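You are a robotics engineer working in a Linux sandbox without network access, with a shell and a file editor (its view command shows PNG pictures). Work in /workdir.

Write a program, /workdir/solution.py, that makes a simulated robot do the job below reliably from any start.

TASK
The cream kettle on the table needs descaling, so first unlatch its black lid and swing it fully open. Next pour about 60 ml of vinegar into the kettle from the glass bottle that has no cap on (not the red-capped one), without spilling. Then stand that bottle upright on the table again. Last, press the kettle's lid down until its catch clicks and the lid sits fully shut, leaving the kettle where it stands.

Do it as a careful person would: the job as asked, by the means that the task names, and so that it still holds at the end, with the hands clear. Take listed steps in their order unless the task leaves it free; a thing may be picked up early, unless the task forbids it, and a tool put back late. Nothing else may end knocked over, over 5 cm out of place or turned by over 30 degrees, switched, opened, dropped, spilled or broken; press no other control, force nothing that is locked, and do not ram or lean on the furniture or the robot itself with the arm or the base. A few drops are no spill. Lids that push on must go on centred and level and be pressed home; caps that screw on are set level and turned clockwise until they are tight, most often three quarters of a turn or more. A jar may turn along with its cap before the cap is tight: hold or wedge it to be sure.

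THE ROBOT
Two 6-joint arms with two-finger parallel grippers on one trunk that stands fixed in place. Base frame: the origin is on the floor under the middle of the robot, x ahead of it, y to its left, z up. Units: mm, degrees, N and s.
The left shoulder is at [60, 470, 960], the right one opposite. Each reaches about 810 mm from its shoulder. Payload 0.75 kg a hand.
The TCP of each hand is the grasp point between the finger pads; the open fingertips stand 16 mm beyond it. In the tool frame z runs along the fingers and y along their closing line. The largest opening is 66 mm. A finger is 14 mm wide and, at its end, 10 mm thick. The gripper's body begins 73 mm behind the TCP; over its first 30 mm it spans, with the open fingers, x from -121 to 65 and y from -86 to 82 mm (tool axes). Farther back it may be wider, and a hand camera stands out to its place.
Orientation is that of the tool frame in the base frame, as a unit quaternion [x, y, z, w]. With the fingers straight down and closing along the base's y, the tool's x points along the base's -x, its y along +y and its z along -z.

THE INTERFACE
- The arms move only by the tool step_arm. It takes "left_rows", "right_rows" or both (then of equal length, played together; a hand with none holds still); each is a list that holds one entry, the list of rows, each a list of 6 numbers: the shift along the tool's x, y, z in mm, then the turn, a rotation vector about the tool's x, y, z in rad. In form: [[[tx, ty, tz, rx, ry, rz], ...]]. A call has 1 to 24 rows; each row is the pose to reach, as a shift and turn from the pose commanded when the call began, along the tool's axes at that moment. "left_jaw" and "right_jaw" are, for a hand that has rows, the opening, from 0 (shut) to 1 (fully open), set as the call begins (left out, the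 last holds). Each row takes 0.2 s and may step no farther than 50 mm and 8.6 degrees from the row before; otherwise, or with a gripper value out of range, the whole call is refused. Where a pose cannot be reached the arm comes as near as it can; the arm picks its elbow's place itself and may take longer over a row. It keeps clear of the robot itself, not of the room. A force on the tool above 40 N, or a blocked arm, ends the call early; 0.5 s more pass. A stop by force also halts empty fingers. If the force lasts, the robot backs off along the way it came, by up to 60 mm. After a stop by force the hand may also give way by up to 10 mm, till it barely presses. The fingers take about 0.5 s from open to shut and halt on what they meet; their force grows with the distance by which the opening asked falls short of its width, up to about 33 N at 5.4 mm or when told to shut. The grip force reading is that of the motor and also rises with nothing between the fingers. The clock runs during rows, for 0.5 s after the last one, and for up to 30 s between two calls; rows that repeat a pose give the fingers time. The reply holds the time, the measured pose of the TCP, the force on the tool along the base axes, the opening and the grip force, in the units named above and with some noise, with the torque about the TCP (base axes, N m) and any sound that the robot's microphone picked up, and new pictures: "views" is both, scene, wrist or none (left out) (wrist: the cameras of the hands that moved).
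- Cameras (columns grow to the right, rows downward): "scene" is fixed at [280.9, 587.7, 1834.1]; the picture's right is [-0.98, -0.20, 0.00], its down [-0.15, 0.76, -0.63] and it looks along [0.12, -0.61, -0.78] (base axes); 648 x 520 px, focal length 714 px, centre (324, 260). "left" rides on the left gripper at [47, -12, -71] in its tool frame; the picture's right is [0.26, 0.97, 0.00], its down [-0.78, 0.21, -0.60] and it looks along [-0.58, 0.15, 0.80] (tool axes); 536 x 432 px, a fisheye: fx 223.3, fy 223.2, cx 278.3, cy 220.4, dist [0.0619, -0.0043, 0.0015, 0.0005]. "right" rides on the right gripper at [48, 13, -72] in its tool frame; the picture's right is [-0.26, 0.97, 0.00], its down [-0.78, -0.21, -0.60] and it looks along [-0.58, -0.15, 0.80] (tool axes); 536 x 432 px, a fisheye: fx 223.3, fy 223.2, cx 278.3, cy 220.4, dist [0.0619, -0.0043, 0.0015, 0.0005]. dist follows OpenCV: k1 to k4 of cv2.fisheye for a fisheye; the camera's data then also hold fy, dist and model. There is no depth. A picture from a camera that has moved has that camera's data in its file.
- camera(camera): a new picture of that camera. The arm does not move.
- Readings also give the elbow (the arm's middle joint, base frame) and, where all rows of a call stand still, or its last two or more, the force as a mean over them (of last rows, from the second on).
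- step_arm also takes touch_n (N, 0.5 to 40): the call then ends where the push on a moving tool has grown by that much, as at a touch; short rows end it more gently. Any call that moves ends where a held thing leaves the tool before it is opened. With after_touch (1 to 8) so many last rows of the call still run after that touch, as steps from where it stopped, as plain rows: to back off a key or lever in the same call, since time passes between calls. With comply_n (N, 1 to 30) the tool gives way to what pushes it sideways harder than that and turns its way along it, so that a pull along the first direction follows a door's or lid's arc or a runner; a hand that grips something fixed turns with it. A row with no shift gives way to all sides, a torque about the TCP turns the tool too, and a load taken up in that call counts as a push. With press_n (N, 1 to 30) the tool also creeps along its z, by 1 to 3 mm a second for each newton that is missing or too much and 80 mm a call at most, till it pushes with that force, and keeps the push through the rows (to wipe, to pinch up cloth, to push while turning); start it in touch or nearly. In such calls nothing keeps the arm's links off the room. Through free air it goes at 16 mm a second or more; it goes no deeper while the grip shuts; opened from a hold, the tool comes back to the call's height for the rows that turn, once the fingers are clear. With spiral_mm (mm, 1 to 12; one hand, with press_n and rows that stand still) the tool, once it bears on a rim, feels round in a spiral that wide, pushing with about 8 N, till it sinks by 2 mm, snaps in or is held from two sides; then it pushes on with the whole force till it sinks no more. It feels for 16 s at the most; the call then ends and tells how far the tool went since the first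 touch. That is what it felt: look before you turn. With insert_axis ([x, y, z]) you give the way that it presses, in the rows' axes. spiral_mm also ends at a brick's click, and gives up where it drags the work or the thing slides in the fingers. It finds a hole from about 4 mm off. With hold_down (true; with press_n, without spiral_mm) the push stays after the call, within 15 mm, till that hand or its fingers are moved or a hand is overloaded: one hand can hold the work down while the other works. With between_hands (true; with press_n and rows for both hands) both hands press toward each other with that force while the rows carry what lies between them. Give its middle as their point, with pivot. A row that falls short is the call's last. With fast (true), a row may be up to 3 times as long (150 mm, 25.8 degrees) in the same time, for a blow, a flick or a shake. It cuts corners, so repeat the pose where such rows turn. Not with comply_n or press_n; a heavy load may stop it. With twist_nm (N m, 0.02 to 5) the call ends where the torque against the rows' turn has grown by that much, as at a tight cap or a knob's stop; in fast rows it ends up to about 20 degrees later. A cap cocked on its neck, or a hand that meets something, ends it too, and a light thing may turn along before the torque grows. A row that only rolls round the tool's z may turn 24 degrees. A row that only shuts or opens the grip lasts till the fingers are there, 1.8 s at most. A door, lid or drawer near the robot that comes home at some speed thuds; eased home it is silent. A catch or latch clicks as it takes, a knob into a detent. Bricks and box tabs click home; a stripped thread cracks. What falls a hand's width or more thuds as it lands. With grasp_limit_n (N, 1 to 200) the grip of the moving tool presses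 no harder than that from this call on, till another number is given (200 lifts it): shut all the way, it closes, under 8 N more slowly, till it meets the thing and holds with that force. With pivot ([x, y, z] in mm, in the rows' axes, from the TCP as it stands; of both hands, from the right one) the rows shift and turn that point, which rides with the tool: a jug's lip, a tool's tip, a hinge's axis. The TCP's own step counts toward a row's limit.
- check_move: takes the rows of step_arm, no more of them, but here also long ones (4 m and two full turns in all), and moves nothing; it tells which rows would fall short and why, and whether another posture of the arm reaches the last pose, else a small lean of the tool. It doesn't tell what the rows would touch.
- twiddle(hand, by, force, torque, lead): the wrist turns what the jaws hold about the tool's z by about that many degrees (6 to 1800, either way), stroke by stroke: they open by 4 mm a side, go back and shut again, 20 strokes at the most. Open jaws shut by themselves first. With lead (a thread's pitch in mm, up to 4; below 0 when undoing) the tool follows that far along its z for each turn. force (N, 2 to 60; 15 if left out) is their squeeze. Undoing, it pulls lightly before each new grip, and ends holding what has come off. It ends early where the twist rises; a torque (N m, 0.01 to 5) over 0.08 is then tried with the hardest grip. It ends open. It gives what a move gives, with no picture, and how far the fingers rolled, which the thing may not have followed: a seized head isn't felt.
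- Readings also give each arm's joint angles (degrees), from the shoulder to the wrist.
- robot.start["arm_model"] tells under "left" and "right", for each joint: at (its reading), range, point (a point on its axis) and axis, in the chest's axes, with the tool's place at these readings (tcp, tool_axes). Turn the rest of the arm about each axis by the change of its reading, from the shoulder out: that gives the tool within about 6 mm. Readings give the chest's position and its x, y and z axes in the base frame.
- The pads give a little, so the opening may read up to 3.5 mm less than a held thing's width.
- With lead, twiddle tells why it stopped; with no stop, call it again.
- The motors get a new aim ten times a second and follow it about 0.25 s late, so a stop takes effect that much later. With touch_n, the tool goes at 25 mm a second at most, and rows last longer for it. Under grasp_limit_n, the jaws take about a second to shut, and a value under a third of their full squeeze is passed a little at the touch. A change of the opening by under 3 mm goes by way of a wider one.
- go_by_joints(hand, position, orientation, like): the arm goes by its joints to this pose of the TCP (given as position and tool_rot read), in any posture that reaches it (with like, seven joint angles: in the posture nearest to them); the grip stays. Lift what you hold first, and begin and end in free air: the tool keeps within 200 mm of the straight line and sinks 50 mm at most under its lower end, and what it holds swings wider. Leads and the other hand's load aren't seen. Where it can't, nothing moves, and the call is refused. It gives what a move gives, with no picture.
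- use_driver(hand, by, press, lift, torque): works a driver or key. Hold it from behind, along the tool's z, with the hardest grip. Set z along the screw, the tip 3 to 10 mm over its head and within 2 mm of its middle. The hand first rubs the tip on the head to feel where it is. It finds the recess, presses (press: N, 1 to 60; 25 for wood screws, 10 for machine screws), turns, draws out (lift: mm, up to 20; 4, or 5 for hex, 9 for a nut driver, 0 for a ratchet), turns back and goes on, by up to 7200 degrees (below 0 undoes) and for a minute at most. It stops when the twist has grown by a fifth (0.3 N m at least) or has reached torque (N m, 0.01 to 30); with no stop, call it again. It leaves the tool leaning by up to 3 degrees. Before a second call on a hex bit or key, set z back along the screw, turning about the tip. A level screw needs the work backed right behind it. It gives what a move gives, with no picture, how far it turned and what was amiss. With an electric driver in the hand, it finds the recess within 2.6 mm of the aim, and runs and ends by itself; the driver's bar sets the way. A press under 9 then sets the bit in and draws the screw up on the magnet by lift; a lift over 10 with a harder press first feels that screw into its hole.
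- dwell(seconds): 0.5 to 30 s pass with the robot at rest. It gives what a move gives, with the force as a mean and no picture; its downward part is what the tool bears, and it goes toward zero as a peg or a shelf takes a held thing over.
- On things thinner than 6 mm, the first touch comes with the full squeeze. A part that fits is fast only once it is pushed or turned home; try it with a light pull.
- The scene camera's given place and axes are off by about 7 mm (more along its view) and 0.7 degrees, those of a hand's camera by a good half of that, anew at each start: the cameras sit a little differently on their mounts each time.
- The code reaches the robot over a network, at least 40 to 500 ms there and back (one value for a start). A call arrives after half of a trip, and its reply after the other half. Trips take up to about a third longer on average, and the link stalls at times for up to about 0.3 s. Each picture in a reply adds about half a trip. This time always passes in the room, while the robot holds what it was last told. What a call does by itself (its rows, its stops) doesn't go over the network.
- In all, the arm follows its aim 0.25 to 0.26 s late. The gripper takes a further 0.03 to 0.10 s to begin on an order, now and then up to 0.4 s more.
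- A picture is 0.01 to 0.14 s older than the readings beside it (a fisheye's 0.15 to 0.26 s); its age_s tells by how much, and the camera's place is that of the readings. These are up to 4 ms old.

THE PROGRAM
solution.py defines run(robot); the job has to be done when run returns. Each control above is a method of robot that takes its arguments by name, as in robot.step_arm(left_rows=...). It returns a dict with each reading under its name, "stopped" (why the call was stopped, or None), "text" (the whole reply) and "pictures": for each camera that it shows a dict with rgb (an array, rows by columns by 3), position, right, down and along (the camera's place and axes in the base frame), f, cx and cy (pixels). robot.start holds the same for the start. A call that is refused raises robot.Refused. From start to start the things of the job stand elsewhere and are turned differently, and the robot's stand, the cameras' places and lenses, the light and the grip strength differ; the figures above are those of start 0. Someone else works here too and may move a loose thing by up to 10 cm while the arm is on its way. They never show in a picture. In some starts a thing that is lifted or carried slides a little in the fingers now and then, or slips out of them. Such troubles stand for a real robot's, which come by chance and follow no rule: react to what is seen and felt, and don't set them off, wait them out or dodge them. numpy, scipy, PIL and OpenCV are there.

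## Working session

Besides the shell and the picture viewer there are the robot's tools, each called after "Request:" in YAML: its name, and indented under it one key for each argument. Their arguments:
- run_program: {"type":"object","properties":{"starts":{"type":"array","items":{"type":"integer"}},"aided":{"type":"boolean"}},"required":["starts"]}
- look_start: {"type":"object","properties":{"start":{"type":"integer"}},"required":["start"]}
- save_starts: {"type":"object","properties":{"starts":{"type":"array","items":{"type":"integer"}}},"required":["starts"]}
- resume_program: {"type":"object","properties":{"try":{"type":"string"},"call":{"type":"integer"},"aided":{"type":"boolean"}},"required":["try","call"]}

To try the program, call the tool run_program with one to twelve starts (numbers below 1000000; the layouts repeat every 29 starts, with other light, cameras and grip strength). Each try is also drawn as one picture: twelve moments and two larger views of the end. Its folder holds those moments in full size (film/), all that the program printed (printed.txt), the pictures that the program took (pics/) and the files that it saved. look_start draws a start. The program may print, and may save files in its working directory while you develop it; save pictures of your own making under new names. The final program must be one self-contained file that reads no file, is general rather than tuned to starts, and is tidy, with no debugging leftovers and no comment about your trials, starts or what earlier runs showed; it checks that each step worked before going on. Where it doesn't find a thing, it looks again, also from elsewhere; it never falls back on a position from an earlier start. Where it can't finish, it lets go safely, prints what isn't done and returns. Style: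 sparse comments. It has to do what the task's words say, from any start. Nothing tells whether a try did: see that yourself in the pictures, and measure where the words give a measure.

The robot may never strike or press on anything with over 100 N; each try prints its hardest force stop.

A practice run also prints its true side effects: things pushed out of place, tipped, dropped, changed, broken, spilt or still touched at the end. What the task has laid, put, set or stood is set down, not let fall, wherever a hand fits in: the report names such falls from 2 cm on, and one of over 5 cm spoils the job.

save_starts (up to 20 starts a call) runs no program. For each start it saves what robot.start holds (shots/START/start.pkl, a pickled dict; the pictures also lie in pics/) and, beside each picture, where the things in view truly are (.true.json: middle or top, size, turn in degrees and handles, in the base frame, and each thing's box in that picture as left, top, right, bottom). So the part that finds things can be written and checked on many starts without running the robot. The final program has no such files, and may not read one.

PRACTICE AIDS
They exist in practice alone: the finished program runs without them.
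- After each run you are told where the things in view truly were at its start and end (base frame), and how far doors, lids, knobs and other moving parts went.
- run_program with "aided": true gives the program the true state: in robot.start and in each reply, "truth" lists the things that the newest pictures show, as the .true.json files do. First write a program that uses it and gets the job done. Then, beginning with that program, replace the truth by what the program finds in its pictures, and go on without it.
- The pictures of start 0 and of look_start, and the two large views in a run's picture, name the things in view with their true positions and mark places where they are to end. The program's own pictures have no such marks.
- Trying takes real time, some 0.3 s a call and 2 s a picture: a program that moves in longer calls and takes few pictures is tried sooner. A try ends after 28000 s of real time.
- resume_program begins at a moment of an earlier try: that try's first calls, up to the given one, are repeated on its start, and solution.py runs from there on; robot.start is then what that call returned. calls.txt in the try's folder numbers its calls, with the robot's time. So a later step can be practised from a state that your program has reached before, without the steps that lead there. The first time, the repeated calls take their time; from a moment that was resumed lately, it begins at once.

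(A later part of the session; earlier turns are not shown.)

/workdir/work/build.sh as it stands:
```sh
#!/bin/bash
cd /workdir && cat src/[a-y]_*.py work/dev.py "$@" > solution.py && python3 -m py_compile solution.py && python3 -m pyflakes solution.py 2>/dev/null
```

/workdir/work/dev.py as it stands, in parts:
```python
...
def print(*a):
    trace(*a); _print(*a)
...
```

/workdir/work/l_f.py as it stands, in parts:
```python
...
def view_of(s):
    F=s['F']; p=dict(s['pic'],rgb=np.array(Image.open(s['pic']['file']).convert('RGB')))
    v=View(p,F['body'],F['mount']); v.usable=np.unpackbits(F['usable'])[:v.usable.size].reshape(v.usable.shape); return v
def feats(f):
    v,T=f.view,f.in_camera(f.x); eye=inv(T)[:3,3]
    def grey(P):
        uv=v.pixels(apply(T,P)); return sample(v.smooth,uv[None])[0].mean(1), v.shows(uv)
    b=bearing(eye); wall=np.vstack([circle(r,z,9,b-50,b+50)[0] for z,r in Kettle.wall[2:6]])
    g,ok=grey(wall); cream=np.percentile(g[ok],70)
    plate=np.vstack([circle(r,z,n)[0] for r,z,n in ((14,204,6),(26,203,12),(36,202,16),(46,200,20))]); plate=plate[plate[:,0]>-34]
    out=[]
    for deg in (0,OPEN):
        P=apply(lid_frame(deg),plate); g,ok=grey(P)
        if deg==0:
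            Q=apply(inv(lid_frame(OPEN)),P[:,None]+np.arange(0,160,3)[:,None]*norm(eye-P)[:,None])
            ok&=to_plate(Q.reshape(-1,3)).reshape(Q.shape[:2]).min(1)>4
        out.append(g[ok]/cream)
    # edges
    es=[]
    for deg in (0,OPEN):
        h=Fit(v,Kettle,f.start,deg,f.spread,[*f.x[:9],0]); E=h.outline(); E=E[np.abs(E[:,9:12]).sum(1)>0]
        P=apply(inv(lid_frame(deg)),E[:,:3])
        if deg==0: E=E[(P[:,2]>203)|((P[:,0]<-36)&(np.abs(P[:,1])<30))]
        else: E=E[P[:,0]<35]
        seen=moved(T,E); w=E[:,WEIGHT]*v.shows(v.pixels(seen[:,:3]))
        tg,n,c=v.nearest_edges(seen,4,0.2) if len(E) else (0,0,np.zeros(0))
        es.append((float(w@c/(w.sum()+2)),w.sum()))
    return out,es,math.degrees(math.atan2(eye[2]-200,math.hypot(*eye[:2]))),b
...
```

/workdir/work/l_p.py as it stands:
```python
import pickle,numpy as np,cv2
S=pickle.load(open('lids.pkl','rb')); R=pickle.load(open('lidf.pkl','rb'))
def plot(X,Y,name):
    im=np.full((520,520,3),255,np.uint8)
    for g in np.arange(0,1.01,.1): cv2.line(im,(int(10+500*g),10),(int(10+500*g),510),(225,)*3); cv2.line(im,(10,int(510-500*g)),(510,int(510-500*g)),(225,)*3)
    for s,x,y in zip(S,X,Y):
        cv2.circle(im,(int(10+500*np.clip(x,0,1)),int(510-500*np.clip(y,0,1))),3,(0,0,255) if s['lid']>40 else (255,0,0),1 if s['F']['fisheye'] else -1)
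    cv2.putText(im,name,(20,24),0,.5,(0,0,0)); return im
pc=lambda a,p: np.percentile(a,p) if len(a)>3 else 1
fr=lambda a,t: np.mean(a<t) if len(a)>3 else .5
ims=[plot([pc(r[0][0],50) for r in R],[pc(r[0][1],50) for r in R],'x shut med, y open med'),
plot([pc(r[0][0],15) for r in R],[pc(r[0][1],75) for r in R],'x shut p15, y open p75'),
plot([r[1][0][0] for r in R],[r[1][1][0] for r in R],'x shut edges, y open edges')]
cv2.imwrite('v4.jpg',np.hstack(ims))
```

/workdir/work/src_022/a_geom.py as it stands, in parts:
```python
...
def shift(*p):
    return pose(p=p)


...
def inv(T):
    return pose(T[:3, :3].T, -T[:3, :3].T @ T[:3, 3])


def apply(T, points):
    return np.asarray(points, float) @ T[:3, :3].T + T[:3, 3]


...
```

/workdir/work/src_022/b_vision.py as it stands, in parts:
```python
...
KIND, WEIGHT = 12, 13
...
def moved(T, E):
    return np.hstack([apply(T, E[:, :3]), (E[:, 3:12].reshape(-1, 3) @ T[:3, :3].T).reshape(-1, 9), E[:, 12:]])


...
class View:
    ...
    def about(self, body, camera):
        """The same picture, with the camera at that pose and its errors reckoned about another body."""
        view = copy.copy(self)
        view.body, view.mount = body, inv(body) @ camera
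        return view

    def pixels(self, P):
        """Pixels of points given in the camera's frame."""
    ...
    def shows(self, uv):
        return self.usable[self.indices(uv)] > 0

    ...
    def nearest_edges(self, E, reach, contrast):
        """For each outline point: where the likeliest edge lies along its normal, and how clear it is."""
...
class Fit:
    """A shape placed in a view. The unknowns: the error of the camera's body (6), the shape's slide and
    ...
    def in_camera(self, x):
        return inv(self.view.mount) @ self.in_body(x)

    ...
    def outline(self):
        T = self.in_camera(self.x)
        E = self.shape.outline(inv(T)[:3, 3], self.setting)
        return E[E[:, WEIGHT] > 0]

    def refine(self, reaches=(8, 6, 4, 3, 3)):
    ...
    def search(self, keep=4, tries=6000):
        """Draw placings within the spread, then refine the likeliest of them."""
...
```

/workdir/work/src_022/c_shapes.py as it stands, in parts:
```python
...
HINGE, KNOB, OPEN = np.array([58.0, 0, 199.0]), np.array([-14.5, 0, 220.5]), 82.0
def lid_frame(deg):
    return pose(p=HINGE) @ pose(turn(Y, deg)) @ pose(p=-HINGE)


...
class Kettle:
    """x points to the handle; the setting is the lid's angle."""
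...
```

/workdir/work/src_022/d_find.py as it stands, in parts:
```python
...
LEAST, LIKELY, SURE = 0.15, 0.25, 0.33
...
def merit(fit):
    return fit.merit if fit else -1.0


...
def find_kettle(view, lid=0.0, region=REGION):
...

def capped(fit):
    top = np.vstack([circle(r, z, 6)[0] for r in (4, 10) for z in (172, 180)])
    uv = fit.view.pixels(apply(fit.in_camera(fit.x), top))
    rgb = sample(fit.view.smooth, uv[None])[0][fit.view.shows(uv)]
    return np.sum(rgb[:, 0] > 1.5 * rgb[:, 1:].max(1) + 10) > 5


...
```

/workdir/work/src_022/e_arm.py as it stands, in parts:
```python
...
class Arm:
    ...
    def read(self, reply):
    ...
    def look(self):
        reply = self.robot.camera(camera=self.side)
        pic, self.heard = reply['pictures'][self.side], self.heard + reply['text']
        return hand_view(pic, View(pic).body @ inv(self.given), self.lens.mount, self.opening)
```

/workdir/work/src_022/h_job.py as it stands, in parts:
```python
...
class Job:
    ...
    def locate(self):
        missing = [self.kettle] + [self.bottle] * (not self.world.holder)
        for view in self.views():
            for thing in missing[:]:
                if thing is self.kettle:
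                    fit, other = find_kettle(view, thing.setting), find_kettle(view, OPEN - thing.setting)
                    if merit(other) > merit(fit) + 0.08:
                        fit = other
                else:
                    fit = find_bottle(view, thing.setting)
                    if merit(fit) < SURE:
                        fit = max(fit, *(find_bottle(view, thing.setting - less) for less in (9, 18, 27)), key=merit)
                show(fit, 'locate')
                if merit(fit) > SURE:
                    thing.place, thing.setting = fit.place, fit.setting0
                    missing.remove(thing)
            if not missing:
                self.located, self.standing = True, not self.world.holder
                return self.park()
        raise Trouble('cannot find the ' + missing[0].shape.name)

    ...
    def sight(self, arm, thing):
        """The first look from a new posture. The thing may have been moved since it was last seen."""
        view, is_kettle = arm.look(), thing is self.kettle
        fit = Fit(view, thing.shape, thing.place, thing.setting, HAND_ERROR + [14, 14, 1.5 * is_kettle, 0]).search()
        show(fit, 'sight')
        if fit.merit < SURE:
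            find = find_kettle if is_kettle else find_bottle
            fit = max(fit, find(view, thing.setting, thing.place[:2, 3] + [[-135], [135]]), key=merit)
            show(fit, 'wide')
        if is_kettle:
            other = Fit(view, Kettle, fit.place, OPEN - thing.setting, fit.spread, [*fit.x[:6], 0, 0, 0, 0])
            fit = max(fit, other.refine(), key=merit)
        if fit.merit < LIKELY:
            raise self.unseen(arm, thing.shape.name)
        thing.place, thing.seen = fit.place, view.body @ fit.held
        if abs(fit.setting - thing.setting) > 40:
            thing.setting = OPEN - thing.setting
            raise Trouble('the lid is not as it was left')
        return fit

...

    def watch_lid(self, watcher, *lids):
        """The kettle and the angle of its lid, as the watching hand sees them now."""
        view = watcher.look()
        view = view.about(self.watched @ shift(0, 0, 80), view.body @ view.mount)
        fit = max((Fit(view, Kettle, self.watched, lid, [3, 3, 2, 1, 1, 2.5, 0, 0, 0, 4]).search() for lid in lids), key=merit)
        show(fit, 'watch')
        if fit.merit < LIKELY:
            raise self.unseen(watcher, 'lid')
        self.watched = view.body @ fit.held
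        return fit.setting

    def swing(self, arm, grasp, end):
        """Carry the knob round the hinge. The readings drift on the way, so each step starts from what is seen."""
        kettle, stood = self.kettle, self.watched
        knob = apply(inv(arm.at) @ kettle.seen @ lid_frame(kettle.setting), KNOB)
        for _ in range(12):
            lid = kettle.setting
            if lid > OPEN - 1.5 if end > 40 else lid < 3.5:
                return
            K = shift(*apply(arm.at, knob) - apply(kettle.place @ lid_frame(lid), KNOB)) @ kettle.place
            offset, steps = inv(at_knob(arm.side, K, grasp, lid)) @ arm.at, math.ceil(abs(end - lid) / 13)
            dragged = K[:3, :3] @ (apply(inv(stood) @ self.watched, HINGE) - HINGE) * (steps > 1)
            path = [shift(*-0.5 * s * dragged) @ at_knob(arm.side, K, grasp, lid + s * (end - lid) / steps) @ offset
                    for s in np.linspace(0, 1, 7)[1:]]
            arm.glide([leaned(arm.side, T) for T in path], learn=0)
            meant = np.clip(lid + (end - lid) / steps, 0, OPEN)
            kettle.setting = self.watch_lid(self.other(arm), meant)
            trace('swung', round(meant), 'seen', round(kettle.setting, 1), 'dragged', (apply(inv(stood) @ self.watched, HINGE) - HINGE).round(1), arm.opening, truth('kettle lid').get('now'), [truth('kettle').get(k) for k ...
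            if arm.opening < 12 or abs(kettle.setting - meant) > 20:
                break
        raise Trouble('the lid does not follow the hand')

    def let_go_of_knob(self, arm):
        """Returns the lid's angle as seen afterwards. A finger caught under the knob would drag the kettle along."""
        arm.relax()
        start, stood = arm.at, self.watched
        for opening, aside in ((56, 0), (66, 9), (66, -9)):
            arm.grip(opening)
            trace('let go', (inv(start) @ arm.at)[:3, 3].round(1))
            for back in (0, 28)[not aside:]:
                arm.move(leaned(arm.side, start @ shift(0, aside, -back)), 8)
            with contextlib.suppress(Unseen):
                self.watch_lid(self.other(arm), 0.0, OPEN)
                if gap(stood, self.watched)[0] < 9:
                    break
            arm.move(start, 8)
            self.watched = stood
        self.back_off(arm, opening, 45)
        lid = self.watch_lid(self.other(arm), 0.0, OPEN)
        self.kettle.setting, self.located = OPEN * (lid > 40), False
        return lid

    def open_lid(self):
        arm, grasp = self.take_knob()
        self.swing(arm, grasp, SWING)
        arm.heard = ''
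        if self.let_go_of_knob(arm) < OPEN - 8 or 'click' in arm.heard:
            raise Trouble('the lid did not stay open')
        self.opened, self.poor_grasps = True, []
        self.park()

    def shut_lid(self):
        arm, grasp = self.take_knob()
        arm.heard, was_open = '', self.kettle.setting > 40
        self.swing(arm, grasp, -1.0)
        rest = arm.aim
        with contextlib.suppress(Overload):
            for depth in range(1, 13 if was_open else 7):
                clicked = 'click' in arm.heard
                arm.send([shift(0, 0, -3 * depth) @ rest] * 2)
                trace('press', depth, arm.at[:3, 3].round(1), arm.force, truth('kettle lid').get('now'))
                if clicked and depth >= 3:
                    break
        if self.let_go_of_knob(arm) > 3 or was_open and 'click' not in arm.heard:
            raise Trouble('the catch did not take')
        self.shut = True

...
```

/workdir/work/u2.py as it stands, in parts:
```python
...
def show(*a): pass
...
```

View /workdir/work/v4.jpg

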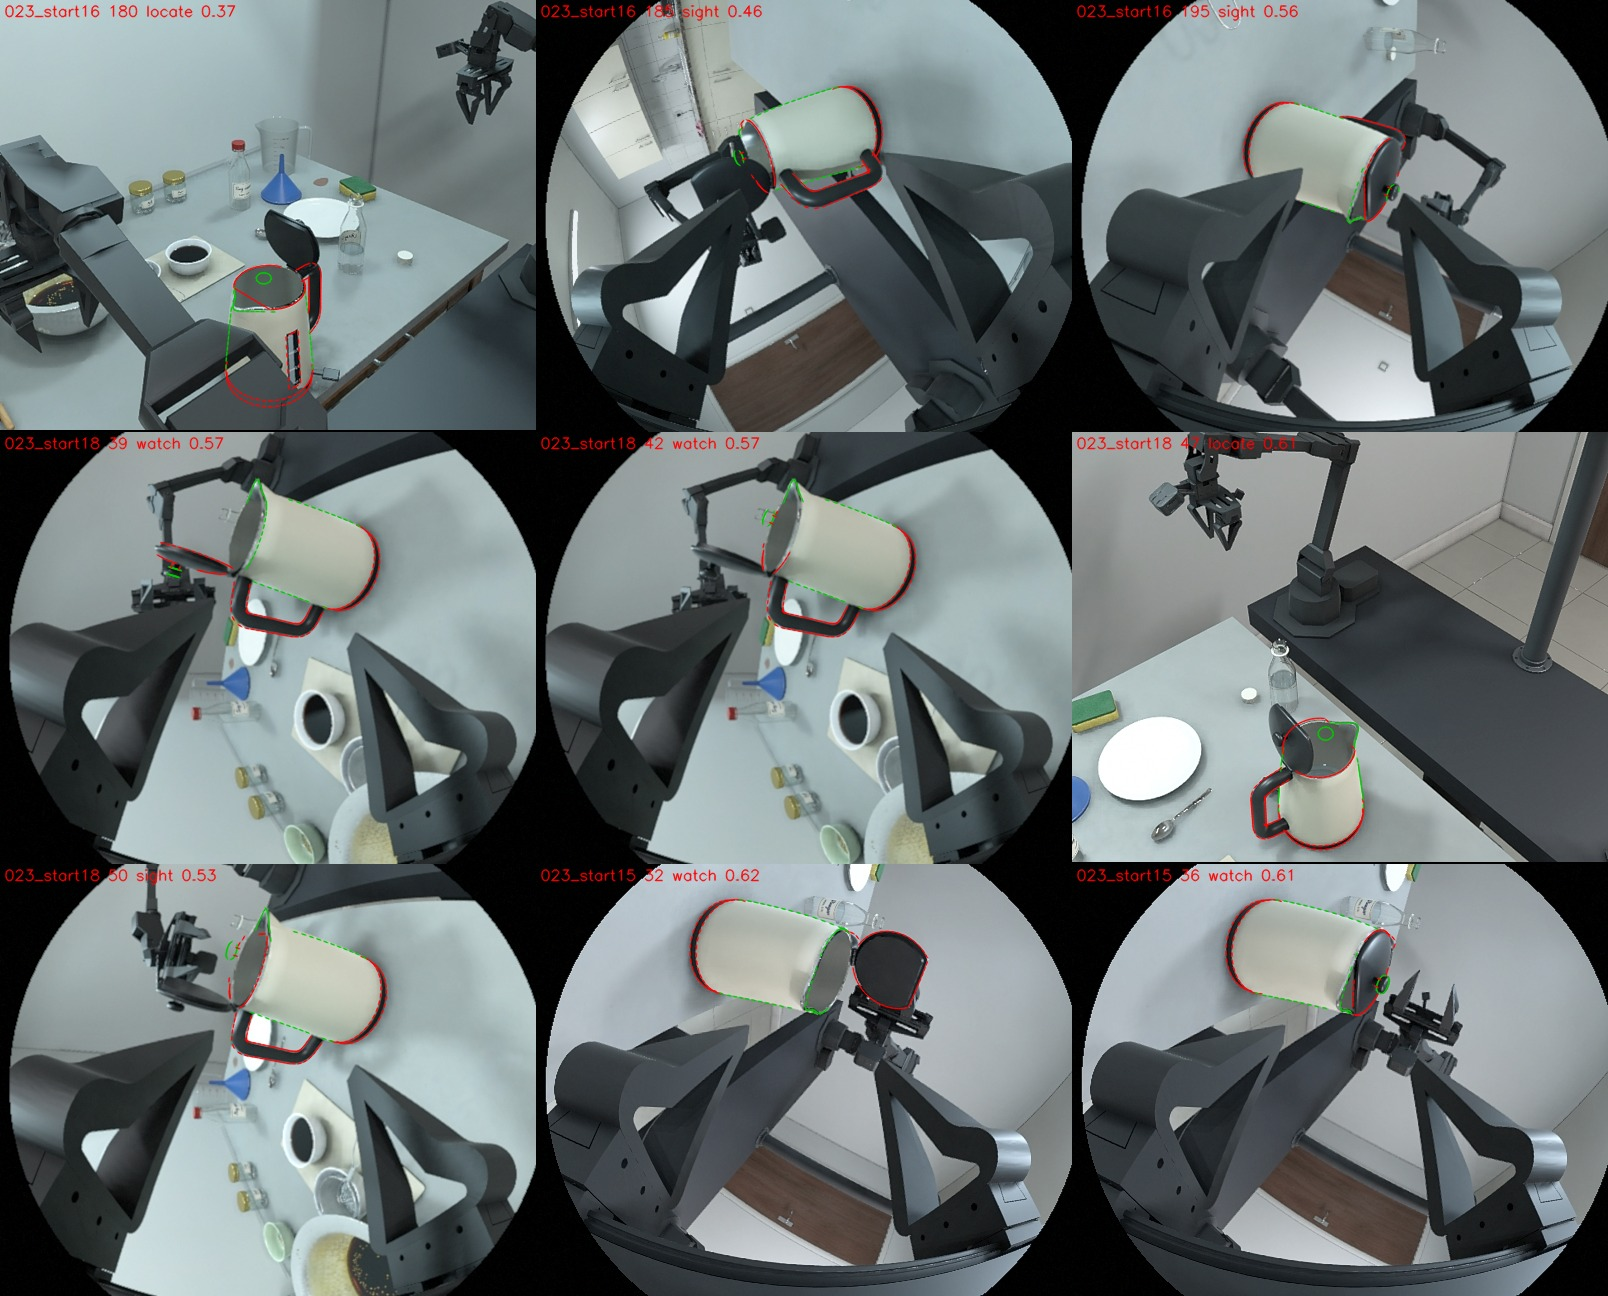

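```bash
cd /workdir/work; sed -i 's/cream=np.percentile(g\[ok\],70)/cream=np.percentile(g,80)/' l_f.py; time python3 l_f.py && python3 l_p.py && cp v4.jpg v3.jpg
```

```text
real	0m54.767s
user	0m53.372s
sys	0m0.876s
```

View /workdir/work/v3.jpg

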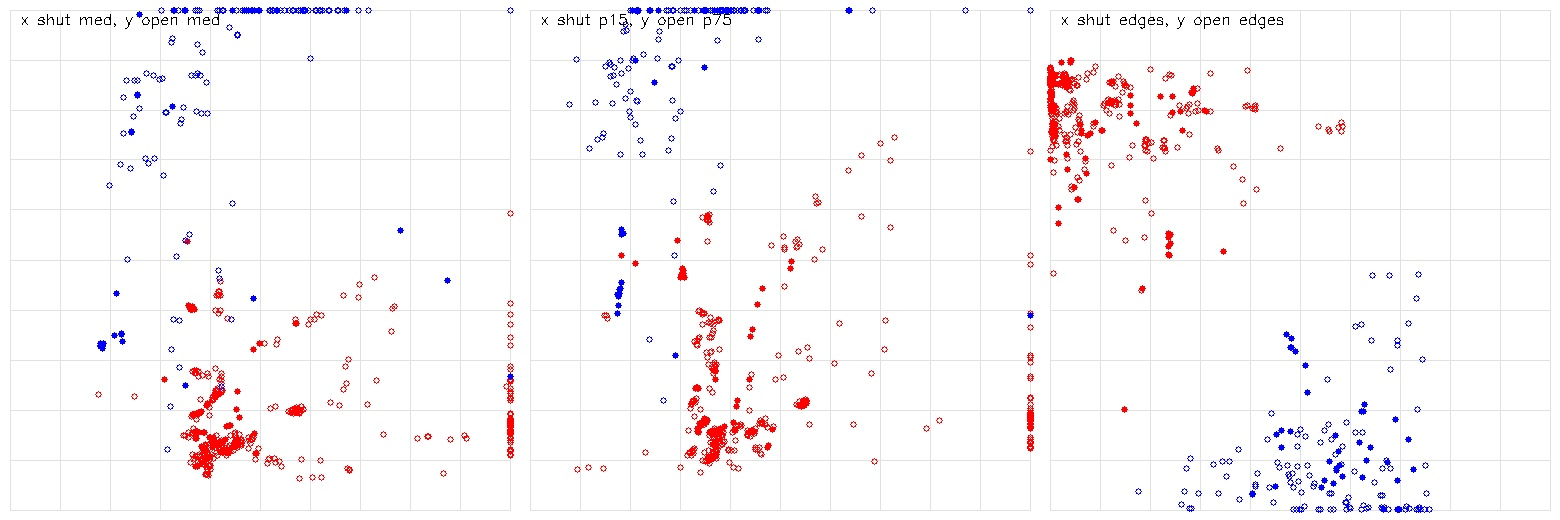

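```bash
cd /workdir/work; cat v8.py t_cal.py; python3 v8.py 023_start16,023_start19; cp v4.jpg v3.jpg; python3 t_cal.py 023_start16 023_start19 023_start14
```

```text
from u2 import *
# raw crops of gauge pictures: v8.py RUN [size]
ims=[]
for name in sys.argv[1].split(','):
    L,F=load_run(name)
    for f in F:
        if f['tag']=='gauge':
            fit=fit_of(L,f); v=fit.view; T=fit.in_camera(fit.x)
            uv=v.pixels(apply(T,np.vstack([circle(36,-5,12)[0],circle(36,125,12)[0]])))
            lo=np.maximum(uv.min(0),0).astype(int); hi=uv.max(0).astype(int)
            im=gam(v.rgb[lo[1]:hi[1],lo[0]:hi[0],::-1],0.8); sc=380/max(im.shape[:2]); im=cv2.resize(im,None,fx=sc,fy=sc,interpolation=cv2.INTER_CUBIC)
            im=cv2.copyMakeBorder(im,0,max(0,380-im.shape[0]),0,max(0,380-im.shape[1]),0)[:380,:380].copy()
            cv2.putText(im,'%s %d %.1f'%(name[-7:],f['call'],f['setting0']),(4,16),0,0.55,(0,0,255),2,cv2.LINE_AA); ims.append(im)
ims=ims[int(sys.argv[2]) if len(sys.argv)>2 else 0:][:15]; ims+=[ims[0]*0]*(-len(ims)%5)
cv2.imwrite('v4.jpg',np.vstack([np.hstack(ims[i:i+5]) for i in range(0,len(ims),5)]))
from u2 import *
ims=[]
for name in sys.argv[1:]:
    L,F=load_run(name)
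    for i in (0,len(L)-1):
        v=View(pic_of(L,i,'scene')); t=truth_at(L,i,'vinegar bottle'); P=shift(*t['centre'][:2],820)
        f=Fit(v,Bottle,P,-1,SCENE_ERROR+[3,3,0,0]).search()
        T=f.in_camera(f.x); levels=np.arange(10,100,0.5); rgb=cv2.GaussianBlur(v.rgb,(0,0),0.6)+12
        lv=vinegar_level(f); f.setting0=lv or 50
        g=max((Fit(v,Bottle,f.place,l,SCENE_ERROR+[3,3,0,3]).refine((3,3,2,2)) for l in range(20,90,3)),key=merit)
        print(name,i,round(f.merit,2),lv,round(g.setting,1)); ims.append(overlay(f,450)); 
        uv=v.pixels(apply(T,[[0,0,90]]))[0].astype(int); ims.append(cv2.resize(gam(v.rgb[uv[1]-55:uv[1]+55,uv[0]-35:uv[0]+35,::-1],.8),(286,450),interpolation=cv2.INTER_CUBIC))
cv2.imwrite('v4.jpg',np.hstack([cv2.copyMakeBorder(i,0,450-i.shape[0],0,0,0) for i in ims]))
    level steps 0.674 0.13 0.0
023_start16 0 0.6 83.51225483555174 88.2
    level steps 0.593 0.149 0.0
023_start16 221 0.59 50.35338291918852 52.3
    level steps 0.686 0.08 0.46
023_start19 0 0.81 82.87541876943405 92.9
    level steps 0.524 0.133 0.46
023_start19 187 0.82 55.89019311108309 70.1
    level steps 0.722 0.044 0.75
023_start14 0 0.69 81.84870059988395 81.6
    level steps 0.523 0.041 0.83
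023_start14 199 0.71 54.00934337677431 54.0
```

View /workdir/work/v3.jpg

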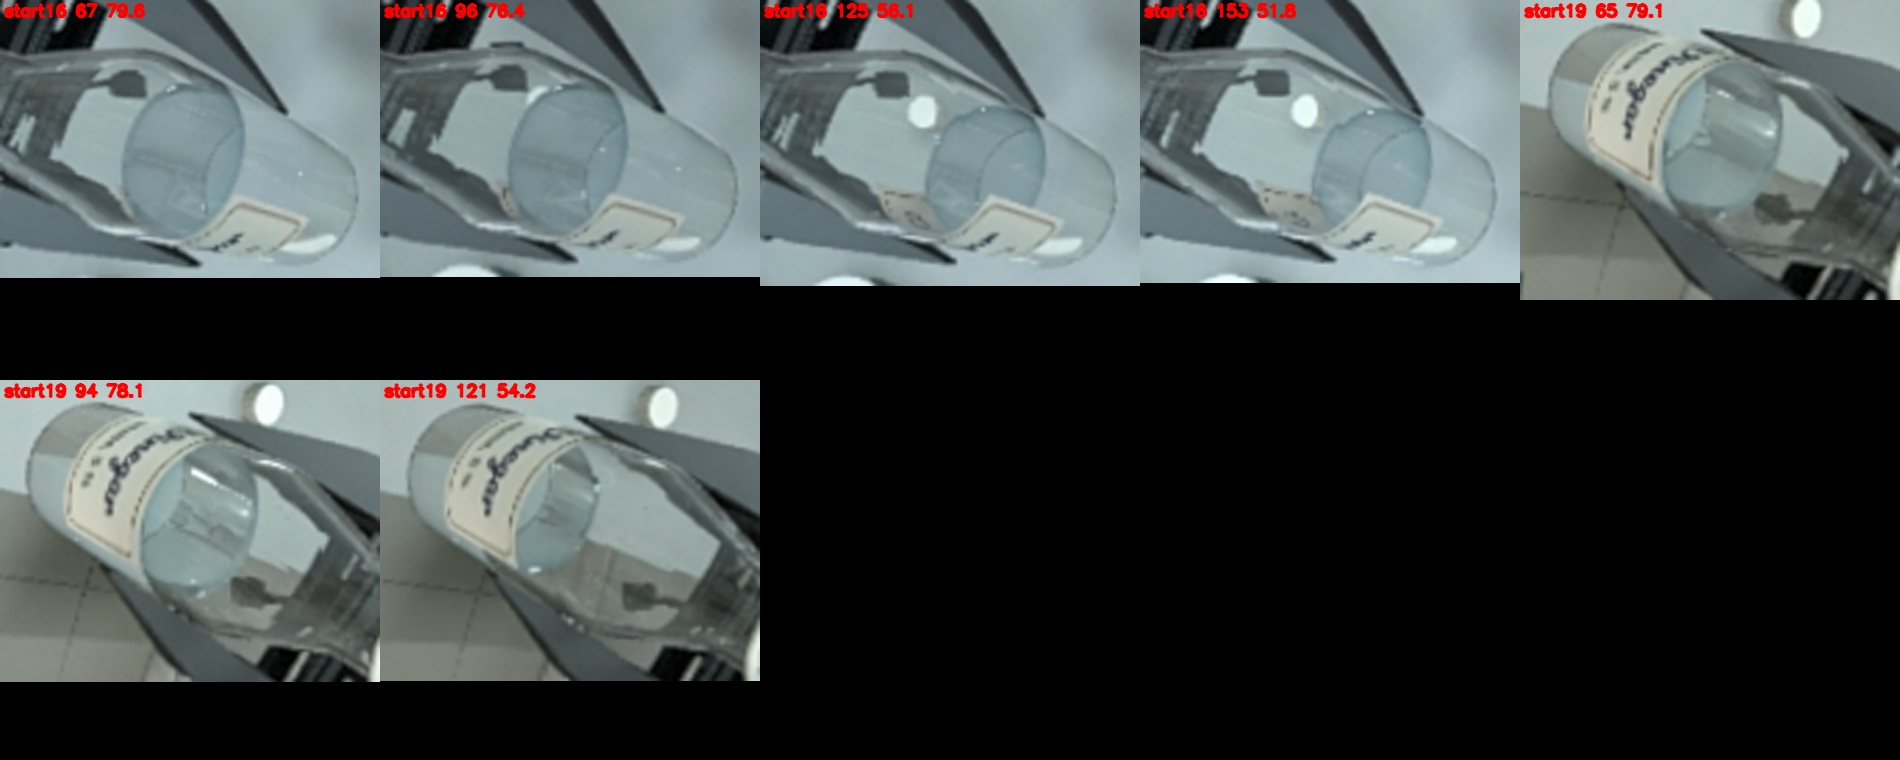

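View /workdir/work/v4.jpg

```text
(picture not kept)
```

```bash
cd /workdir; python3 - <<'EOF'
import re
p='src/d_find.py'; s=open(p).read()
s=s.replace('''def capped(fit):''','''def lid_seen(fit, expected):
    """Shut or open, by the edges that only one of the two states has. The expected state wins when in doubt."""
    view, clear = fit.view, []
    for deg in (0.0, OPEN):
        E = Fit(view, Kettle, fit.start, deg, fit.spread, [*fit.x[:9], 0]).outline()
        x, y, z = apply(inv(lid_frame(deg)), E[:, :3]).T
        own = x < 35 if deg else (z > 203) | (x < -36) & (np.abs(y) < 30)
        E = moved(fit.in_camera(fit.x), E[own & E[:, 9:12].any(1)])
        weight = E[:, WEIGHT] * view.shows(view.pixels(E[:, :3]))
        clear.append(weight @ view.nearest_edges(E, 4, Kettle.contrast)[2] / (weight.sum() + 2) if len(E) else 0)
    trace('lid edges', np.round(clear, 2))
    return expected if abs(clear[1] - clear[0]) < 0.12 else OPEN * (clear[1] > clear[0])


def capped(fit):''')
open(p,'w').write(s)
p='src/h_job.py'; s=open(p).read()
s=s.replace('''                    fit, other = find_kettle(view, thing.setting), find_kettle(view, OPEN - thing.setting)
                    if merit(other) > merit(fit) + 0.08:
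                        fit = other
''','''                    fit = max(find_kettle(view, 0.0), find_kettle(view, OPEN), key=merit)
''')
s=s.replace('''                    thing.place, thing.setting = fit.place, fit.setting0
''','''                    thing.place = fit.place
                    thing.setting = lid_seen(fit, thing.setting) if thing is self.kettle else fit.setting0
''')
s=s.replace('''        if is_kettle:
            other = Fit(view, Kettle, fit.place, OPEN - thing.setting, fit.spread, [*fit.x[:6], 0, 0, 0, 0])
            fit = max(fit, other.refine(), key=merit)
        if fit.merit < LIKELY:''','''        if fit.merit < LIKELY:''')
s=s.replace('''        if abs(fit.setting - thing.setting) > 40:
''','''        if is_kettle and lid_seen(fit, thing.setting) != thing.setting:
''')
s=s.replace('''    def watch_lid(self, watcher, *lids):
        """The kettle and the angle of its lid, as the watching hand sees them now."""
        view = watcher.look()
        view = view.about(self.watched @ shift(0, 0, 80), view.body @ view.mount)
        fit = max((Fit(view, Kettle, self.watched, lid, [3, 3, 2, 1, 1, 2.5, 0, 0, 0, 4]).search() for lid in lids), key=merit)
        show(fit, 'watch')
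''','''    def watch_lid(self, watcher, lid, held=True):
        """The kettle and the angle of its lid, as the watching hand sees them now. Let go, it is open or shut."""
        view, spread = watcher.look(), [3, 3, 2, 1, 1, 2.5, 0, 0, 0, 4]
        view = view.about(self.watched @ shift(0, 0, 80), view.body @ view.mount)
        fit = Fit(view, Kettle, self.watched, lid, spread).search()
        if not held and lid_seen(fit, lid) != lid:
            fit = Fit(view, Kettle, self.watched, OPEN - lid, spread).search()
        show(fit, 'watch')
''')
s=s.replace('''        for _ in range(12):
            lid = kettle.setting
            if lid > OPEN - 1.5 if end > 40 else lid < 3.5:
                return
''','''        lid = kettle.setting
        for _ in range(12):
            lid, gained = kettle.setting, kettle.setting - lid
            if lid > OPEN - (7 if gained < 2 else 1.5) if end > 40 else lid < 3.5:
                return
''')
s=s.replace('''    def let_go_of_knob(self, arm):''','''    def let_go_of_knob(self, arm, lid):''')
s=s.replace('''                self.watch_lid(self.other(arm), 0.0, OPEN)
''','''                self.watch_lid(self.other(arm), lid, held=False)
''')
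s=s.replace('''        lid = self.watch_lid(self.other(arm), 0.0, OPEN)
''','''        lid = self.watch_lid(self.other(arm), lid, held=False)
''')
s=s.replace("self.let_go_of_knob(arm) < OPEN - 8","self.let_go_of_knob(arm, OPEN) < OPEN - 8").replace("self.let_go_of_knob(arm) > 3","self.let_go_of_knob(arm, 0.0) > 3")
open(p,'w').write(s)
EOF
cd work; cat > l_t.py <<'EOF'
from l_f import *
import collections
out=[]
def trace(*a,**k): out.append(a[1])
import u2; u2.trace=trace
bad=0; amb=0
for s in S:
    F=s['F']; v=view_of(s); f=Fit(v,Kettle,F['start'],F['setting0'],F['spread'],F['x'])
    true=OPEN*(s['lid']>40); r=u2.lid_seen(f,OPEN-true); c=out[-1]
    if r!=true or abs(c[1]-c[0])<0.2: print(s['run'],F['call']+1,F['tag'],round(F['merit'],2),s['lid'],c,'WRONG' if r!=true else '')
EOF
python3 l_t.py
```

```text
012_start1 107 locate 0.49 81.9 [0.35 0.52] 
012_start3 73 aim 0.53 82.0 [0.58 0.76] 
012_start3 76 aim 0.53 82.0 [0.56 0.76] 
012_start3 88 sight 0.54 81.9 [0.59 0.77] 
012_start3 109 sight 0.52 81.9 [0.56 0.76] 
012_start3 131 sight 0.52 81.9 [0.58 0.76] 
017_start4 72 locate 0.56 -0.0 [0.49 0.32] 
017_start4 98 locate 0.58 -0.0 [0.48 0.34] 
017_start4 121 locate 0.57 -0.0 [0.48 0.32] 
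017_start4 144 locate 0.57 -0.0 [0.48 0.33] 
017_start4 169 locate 0.58 -0.0 [0.47 0.35] 
017_start8 5 sight 0.4 -0.0 [0.28 0.1 ] 
018_start1 214 watch 0.53 0.9 [0.65 0.47] 
018_start4 9 sight 0.33 -0.0 [0.27 0.08] 
018_start4 9 wide 0.33 -0.0 [0.27 0.08] 
018_start8 40 locate 0.32 81.7 [0.15 0.2 ] WRONG
023_start18 8 sight 0.36 -0.0 [0.18 0.04] 
```

```bash
cd /workdir; work/build.sh
```

```text
(no output)
```

Request:
run_program:
  starts: [20,21,22,23,24,25,26,27,28,16]
  aided: true

```text
start 20: the program ran to its end; ended at 454 s after 169 calls; force stops 0; side effects: none; picture: runs/024_start20/film.png
truly, at the start (base frame, mm): kettle lid middle [403.0, 122.0, 1019.0], turned to -0.0 degrees (shut 0.0, open 82.0); vinegar bottle middle [441.0, -222.0, 911.0], turned -52.0 degrees; kettle middle [382.0, 140.0, 918.0], turned 139.0 degrees; work table top [680.0, 150.0, 820.0], turned -90.0 degrees; lid middle [400.0, -350.0, 828.0], turned -90.0 degrees; kettle switch middle [427.0, 229.0, 842.0], turned to -0.0 degrees (shut 0.0, open 14.0)
truly, at the end (base frame, mm): kettle lid middle [403.0, 122.0, 1019.0], turned to -0.0 degrees (shut 0.0, open 82.0); vinegar bottle middle [443.0, -220.0, 911.0], turned -52.0 degrees; kettle middle [382.0, 141.0, 918.0], turned 139.0 degrees; work table top [680.0, 150.0, 820.0], turned -90.0 degrees; lid middle [400.0, -350.0, 828.0], turned -90.0 degrees; kettle switch middle [427.0, 230.0, 842.0], turned to 0.0 degrees (shut 0.0, open 14.0)
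truly, parts that move: kettle lid turns from 0 (shut) to 82 (open) degrees: -0 at the start, -0 to 82 on the way, -0 at the end; kettle switch turns from 0 (shut) to 14 (open) degrees: -0 at the start, -0 to -0 on the way, 0 at the end; right table drawer slides from 0 (shut) to 320 (open) mm: 0 at the start, 0 to 0 on the way, 0 at the end
Done; poured about 56 ml.

start 21: the program ran to its end; ended at 486 s after 187 calls; force stops 0; side effects: none; picture: runs/024_start21/film.png
truly, at the start (base frame, mm): kettle lid middle [292.0, 63.0, 1019.0], turned to -0.0 degrees (shut 0.0, open 82.0); vinegar bottle middle [393.0, -166.0, 911.0], turned -24.0 degrees; kettle middle [299.0, 91.0, 918.0], turned 77.0 degrees; work table top [630.0, 150.0, 820.0], turned -90.0 degrees; lid middle [350.0, -350.0, 828.0], turned -90.0 degrees
truly, at the end (base frame, mm): kettle lid middle [292.0, 64.0, 1019.0], turned to -0.0 degrees (shut 0.0, open 82.0); vinegar bottle middle [394.0, -165.0, 911.0], turned -32.0 degrees; kettle middle [299.0, 91.0, 918.0], turned 76.0 degrees; work table top [630.0, 150.0, 820.0], turned -90.0 degrees; lid middle [350.0, -350.0, 828.0], turned -90.0 degrees
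truly, parts that move: kettle lid turns from 0 (shut) to 82 (open) degrees: -0 at the start, -0 to 82 on the way, -0 at the end; kettle switch turns from 0 (shut) to 14 (open) degrees: -0 at the start, -0 to -0 on the way, 0 at the end; right table drawer slides from 0 (shut) to 320 (open) mm: 0 at the start, 0 to 0 on the way, 0 at the end
Done; poured about 58 ml.

start 22: the program ran to its end; ended at 493 s after 192 calls; force stops 0; side effects: none; picture: runs/024_start22/film.png
truly, at the start (base frame, mm): kettle lid middle [434.0, 35.0, 1019.0], turned to -0.0 degrees (shut 0.0, open 82.0); vinegar bottle middle [374.0, -411.0, 911.0], turned -164.0 degrees; kettle middle [439.0, 7.0, 918.0], turned -79.0 degrees; lid middle [400.0, -500.0, 828.0], turned -90.0 degrees
truly, at the end (base frame, mm): kettle lid middle [435.0, 34.0, 1019.0], turned to -0.0 degrees (shut 0.0, open 82.0); vinegar bottle middle [375.0, -411.0, 911.0], turned -164.0 degrees; kettle middle [439.0, 7.0, 918.0], turned -81.0 degrees; lid middle [400.0, -500.0, 828.0], turned -90.0 degrees
truly, parts that move: kettle lid turns from 0 (shut) to 82 (open) degrees: -0 at the start, -0 to 82 on the way, -0 at the end; left table drawer slides from 0 (shut) to 320 (open) mm: 0 at the start, 0 to 0 on the way, 0 at the end; kettle switch turns from 0 (shut) to 14 (open) degrees: -0 at the start, -0 to -0 on the way, 0 at the end; right table drawer slides from 0 (shut) to 320 (open) mm: 0 at the start, 0 to 0 on the way, 0 at the end
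Done; poured about 58 ml.

start 23: the program ran to its end; ended at 888 s after 328 calls; force stops 0; side effects: none; picture: runs/024_start23/film.png
truly, at the start (base frame, mm): kettle lid middle [438.0, 121.0, 1019.0], turned to -0.0 degrees (shut 0.0, open 82.0); vinegar bottle middle [366.0, -150.0, 911.0], turned -83.0 degrees; kettle middle [419.0, 101.0, 918.0], turned -132.0 degrees; lid middle [400.0, -300.0, 828.0], turned -90.0 degrees; kettle switch middle [331.0, 148.0, 842.0], turned to -0.0 degrees (shut 0.0, open 14.0)
truly, at the end (base frame, mm): kettle lid middle [441.0, 116.0, 1019.0], turned to -0.0 degrees (shut 0.0, open 82.0); vinegar bottle middle [368.0, -150.0, 911.0], turned -88.0 degrees; kettle middle [422.0, 95.0, 918.0], turned -131.0 degrees; lid middle [400.0, -300.0, 828.0], turned -90.0 degrees
truly, parts that move: kettle lid turns from 0 (shut) to 82 (open) degrees: -0 at the start, -0 to 82 on the way, -0 at the end; kettle switch turns from 0 (shut) to 14 (open) degrees: -0 at the start, -0 to -0 on the way, 0 at the end; right table drawer slides from 0 (shut) to 320 (open) mm: 0 at the start, 0 to 0 on the way, 0 at the end; left table drawer slides from 0 (shut) to 320 (open) mm: 0 at the start, 0 to 0 on the way, 0 at the end
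Trouble: the lid did not stay open
Trouble: the lid did not stay open
Done; poured about 67 ml.

start 24: the program ran to its end; ended at 614 s after 186 calls; force stops 0; side effects: none; picture: runs/024_start24/film.png
truly, at the start (base frame, mm): kettle lid middle [382.0, 170.0, 1019.0], turned to -0.0 degrees (shut 0.0, open 82.0); vinegar bottle middle [416.0, -185.0, 911.0], turned 102.0 degrees; kettle middle [408.0, 159.0, 918.0], turned -23.0 degrees; lid middle [400.0, -300.0, 828.0], turned -90.0 degrees
truly, at the end (base frame, mm): kettle lid middle [429.0, 151.0, 1076.0], turned to 81.8 degrees (shut 0.0, open 82.0); vinegar bottle middle [418.0, -183.0, 911.0], turned 103.0 degrees; kettle middle [409.0, 159.0, 918.0], turned -22.0 degrees; lid middle [400.0, -300.0, 828.0], turned -90.0 degrees
truly, parts that move: kettle lid turns from 0 (shut) to 82 (open) degrees: -0 at the start, -0 to 82 on the way, 81.8 at the end; left table drawer slides from 0 (shut) to 320 (open) mm: 0 at the start, 0 to 0 on the way, 0 at the end; kettle switch turns from 0 (shut) to 14 (open) degrees: -0 at the start, -0 to -0 on the way, 0 at the end; right table drawer slides from 0 (shut) to 320 (open) mm: 0 at the start, 0 to 0 on the way, 0 at the end
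Trouble: the right arm cannot follow its path
Trouble: the right arm cannot follow its path
Trouble: the right arm cannot follow its path
Trouble: the right arm cannot follow its path
Trouble: the right arm cannot follow its path
Trouble: the right arm cannot follow its path
Trouble: the right arm cannot follow its path
Trouble: the right arm cannot follow its path
Not done: pouring (28 ml measured), shutting the lid

start 25: the program ran to its end; ended at 558 s after 220 calls; force stops 0; side effects: none; picture: runs/024_start25/film.png
truly, at the start (base frame, mm): kettle lid middle [370.0, 63.0, 1019.0], turned to -0.0 degrees (shut 0.0, open 82.0); vinegar bottle middle [447.0, -85.0, 911.0], turned -35.0 degrees; kettle middle [397.0, 70.0, 918.0], turned 15.0 degrees; lid middle [400.0, -300.0, 828.0], turned -90.0 degrees
truly, at the end (base frame, mm): kettle lid middle [370.0, 62.0, 1019.0], turned to -0.0 degrees (shut 0.0, open 82.0); vinegar bottle middle [455.0, -79.0, 911.0], turned -6.0 degrees; kettle middle [398.0, 69.0, 918.0], turned 15.0 degrees; lid middle [400.0, -300.0, 828.0], turned -90.0 degrees
truly, parts that move: kettle lid turns from 0 (shut) to 82 (open) degrees: -0 at the start, -0 to 81.8 on the way, -0 at the end; kettle switch turns from 0 (shut) to 14 (open) degrees: -0 at the start, -0 to -0 on the way, 0 at the end; right table drawer slides from 0 (shut) to 320 (open) mm: 0 at the start, 0 to 0 on the way, 0 at the end
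Done; poured about 59 ml.

start 26: the program ran to its end; ended at 557 s after 150 calls; force stops 0; side effects: none; picture: runs/024_start26/film.png
truly, at the start (base frame, mm): kettle lid middle [478.0, 91.0, 1019.0], turned to -0.0 degrees (shut 0.0, open 82.0); vinegar bottle middle [465.0, -222.0, 911.0], turned 77.0 degrees; kettle middle [500.0, 73.0, 918.0], turned -39.0 degrees; lid middle [500.0, -300.0, 828.0], turned -90.0 degrees
truly, at the end (base frame, mm): kettle lid middle [526.0, 60.0, 1076.0], turned to 81.9 degrees (shut 0.0, open 82.0); vinegar bottle middle [468.0, -222.0, 911.0], turned 76.0 degrees; kettle middle [507.0, 72.0, 918.0], turned -33.0 degrees; lid middle [500.0, -300.0, 828.0], turned -90.0 degrees
truly, parts that move: kettle lid turns from 0 (shut) to 82 (open) degrees: -0 at the start, -0 to 82 on the way, 81.9 at the end; left table drawer slides from 0 (shut) to 320 (open) mm: 0 at the start, 0 to 0 on the way, 0 at the end; kettle switch turns from 0 (shut) to 14 (open) degrees: -0 at the start, -0 to -0 on the way, 0 at the end; right table drawer slides from 0 (shut) to 320 (open) mm: 0 at the start, 0 to 0 on the way, 0 at the end
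Trouble: the right arm cannot follow its path
Trouble: the right arm cannot follow its path
Trouble: the right arm cannot follow its path
Trouble: the right arm cannot follow its path
Trouble: the right arm cannot follow its path
Trouble: the right arm cannot follow its path
Trouble: the right arm cannot follow its path
Trouble: the right arm cannot follow its path
Not done: pouring (0 ml measured), shutting the lid

start 27: the program ran to its end; ended at 526 s after 149 calls; force stops 0; side effects: vinegar tipped; spilled 88 ml or g; something was spilt; picture: runs/024_start27/film.png
truly, at the start (base frame, mm): kettle lid middle [465.0, 97.0, 1019.0], turned to -0.0 degrees (shut 0.0, open 82.0); vinegar bottle middle [495.0, -214.0, 911.0], turned -97.0 degrees; kettle middle [493.0, 90.0, 918.0], turned -13.0 degrees; lid middle [450.0, -350.0, 828.0], turned -90.0 degrees
truly, at the end (base frame, mm): kettle lid middle [512.0, 87.0, 1076.0], turned to 81.7 degrees (shut 0.0, open 82.0); vinegar bottle middle [400.0, -146.0, 849.0], turned -130.0 degrees; kettle middle [491.0, 91.0, 918.0], turned -11.0 degrees; lid middle [450.0, -350.0, 828.0], turned -90.0 degrees
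truly, parts that move: kettle lid turns from 0 (shut) to 82 (open) degrees: -0 at the start, -0 to 82 on the way, 81.7 at the end; left table drawer slides from 0 (shut) to 320 (open) mm: 0 at the start, 0 to 0 on the way, 0 at the end; kettle switch turns from 0 (shut) to 14 (open) degrees: -0 at the start, -0 to -0 on the way, 0 at the end; right table drawer slides from 0 (shut) to 320 (open) mm: 0 at the start, 0 to 0 on the way, 0 at the end
Trouble: the lid did not stay open
Trouble: the right arm cannot follow its path
Trouble: the right arm cannot follow its path
Trouble: the right hand cannot see the bottle
Trouble: lost sight of the bottle
Trouble: lost sight of the bottle
Trouble: lost sight of the bottle
Trouble: the right hand cannot see the bottle
Not done: pouring (0 ml measured), shutting the lid

start 28: the program ran to its end; ended at 572 s after 191 calls; force stops 0; side effects: none; picture: runs/024_start28/film.png
truly, at the start (base frame, mm): kettle lid middle [391.0, 49.0, 1019.0], turned to -0.0 degrees (shut 0.0, open 82.0); vinegar bottle middle [545.0, 8.0, 911.0], turned -99.0 degrees; kettle middle [397.0, 77.0, 918.0], turned 79.0 degrees; lid middle [400.0, -250.0, 828.0], turned -90.0 degrees
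truly, at the end (base frame, mm): kettle lid middle [390.0, 50.0, 1019.0], turned to -0.0 degrees (shut 0.0, open 82.0); vinegar bottle middle [545.0, 3.0, 911.0], turned -113.0 degrees; kettle middle [397.0, 77.0, 918.0], turned 78.0 degrees; work table top [680.0, 250.0, 820.0], turned -90.0 degrees; lid middle [400.0, -250.0, 828.0], turned -90.0 degrees
truly, parts that move: kettle lid turns from 0 (shut) to 82 (open) degrees: -0 at the start, -0 to 82 on the way, -0 at the end; kettle switch turns from 0 (shut) to 14 (open) degrees: -0 at the start, -0 to -0 on the way, 0 at the end; right table drawer slides from 0 (shut) to 320 (open) mm: 0 at the start, 0 to 0 on the way, 0 at the end
Done; poured about 57 ml.

start 16: the program ran to its end; ended at 654 s after 227 calls; force stops 0; side effects: none; picture: runs/024_start16/film.png
truly, at the start (base frame, mm): kettle lid middle [319.0, 120.0, 1019.0], turned to -0.0 degrees (shut 0.0, open 82.0); vinegar bottle middle [419.0, -239.0, 911.0], turned 60.0 degrees; kettle middle [319.0, 92.0, 918.0], turned -87.0 degrees; lid middle [350.0, -350.0, 828.0], turned -90.0 degrees
truly, at the end (base frame, mm): kettle lid middle [319.0, 120.0, 1019.0], turned to -0.0 degrees (shut 0.0, open 82.0); vinegar bottle middle [422.0, -239.0, 911.0], turned 60.0 degrees; kettle middle [319.0, 92.0, 918.0], turned -87.0 degrees; work table top [630.0, 150.0, 820.0], turned -90.0 degrees; lid middle [350.0, -350.0, 828.0], turned -90.0 degrees
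truly, parts that move: kettle lid turns from 0 (shut) to 82 (open) degrees: -0 at the start, -0 to 82 on the way, -0 at the end; right table drawer slides from 0 (shut) to 320 (open) mm: 0 at the start, 0 to 0 on the way, 0 at the end; kettle switch turns from 0 (shut) to 14 (open) degrees: -0 at the start, -0 to -0 on the way, 0 at the end
Done; poured about 57 ml.
```

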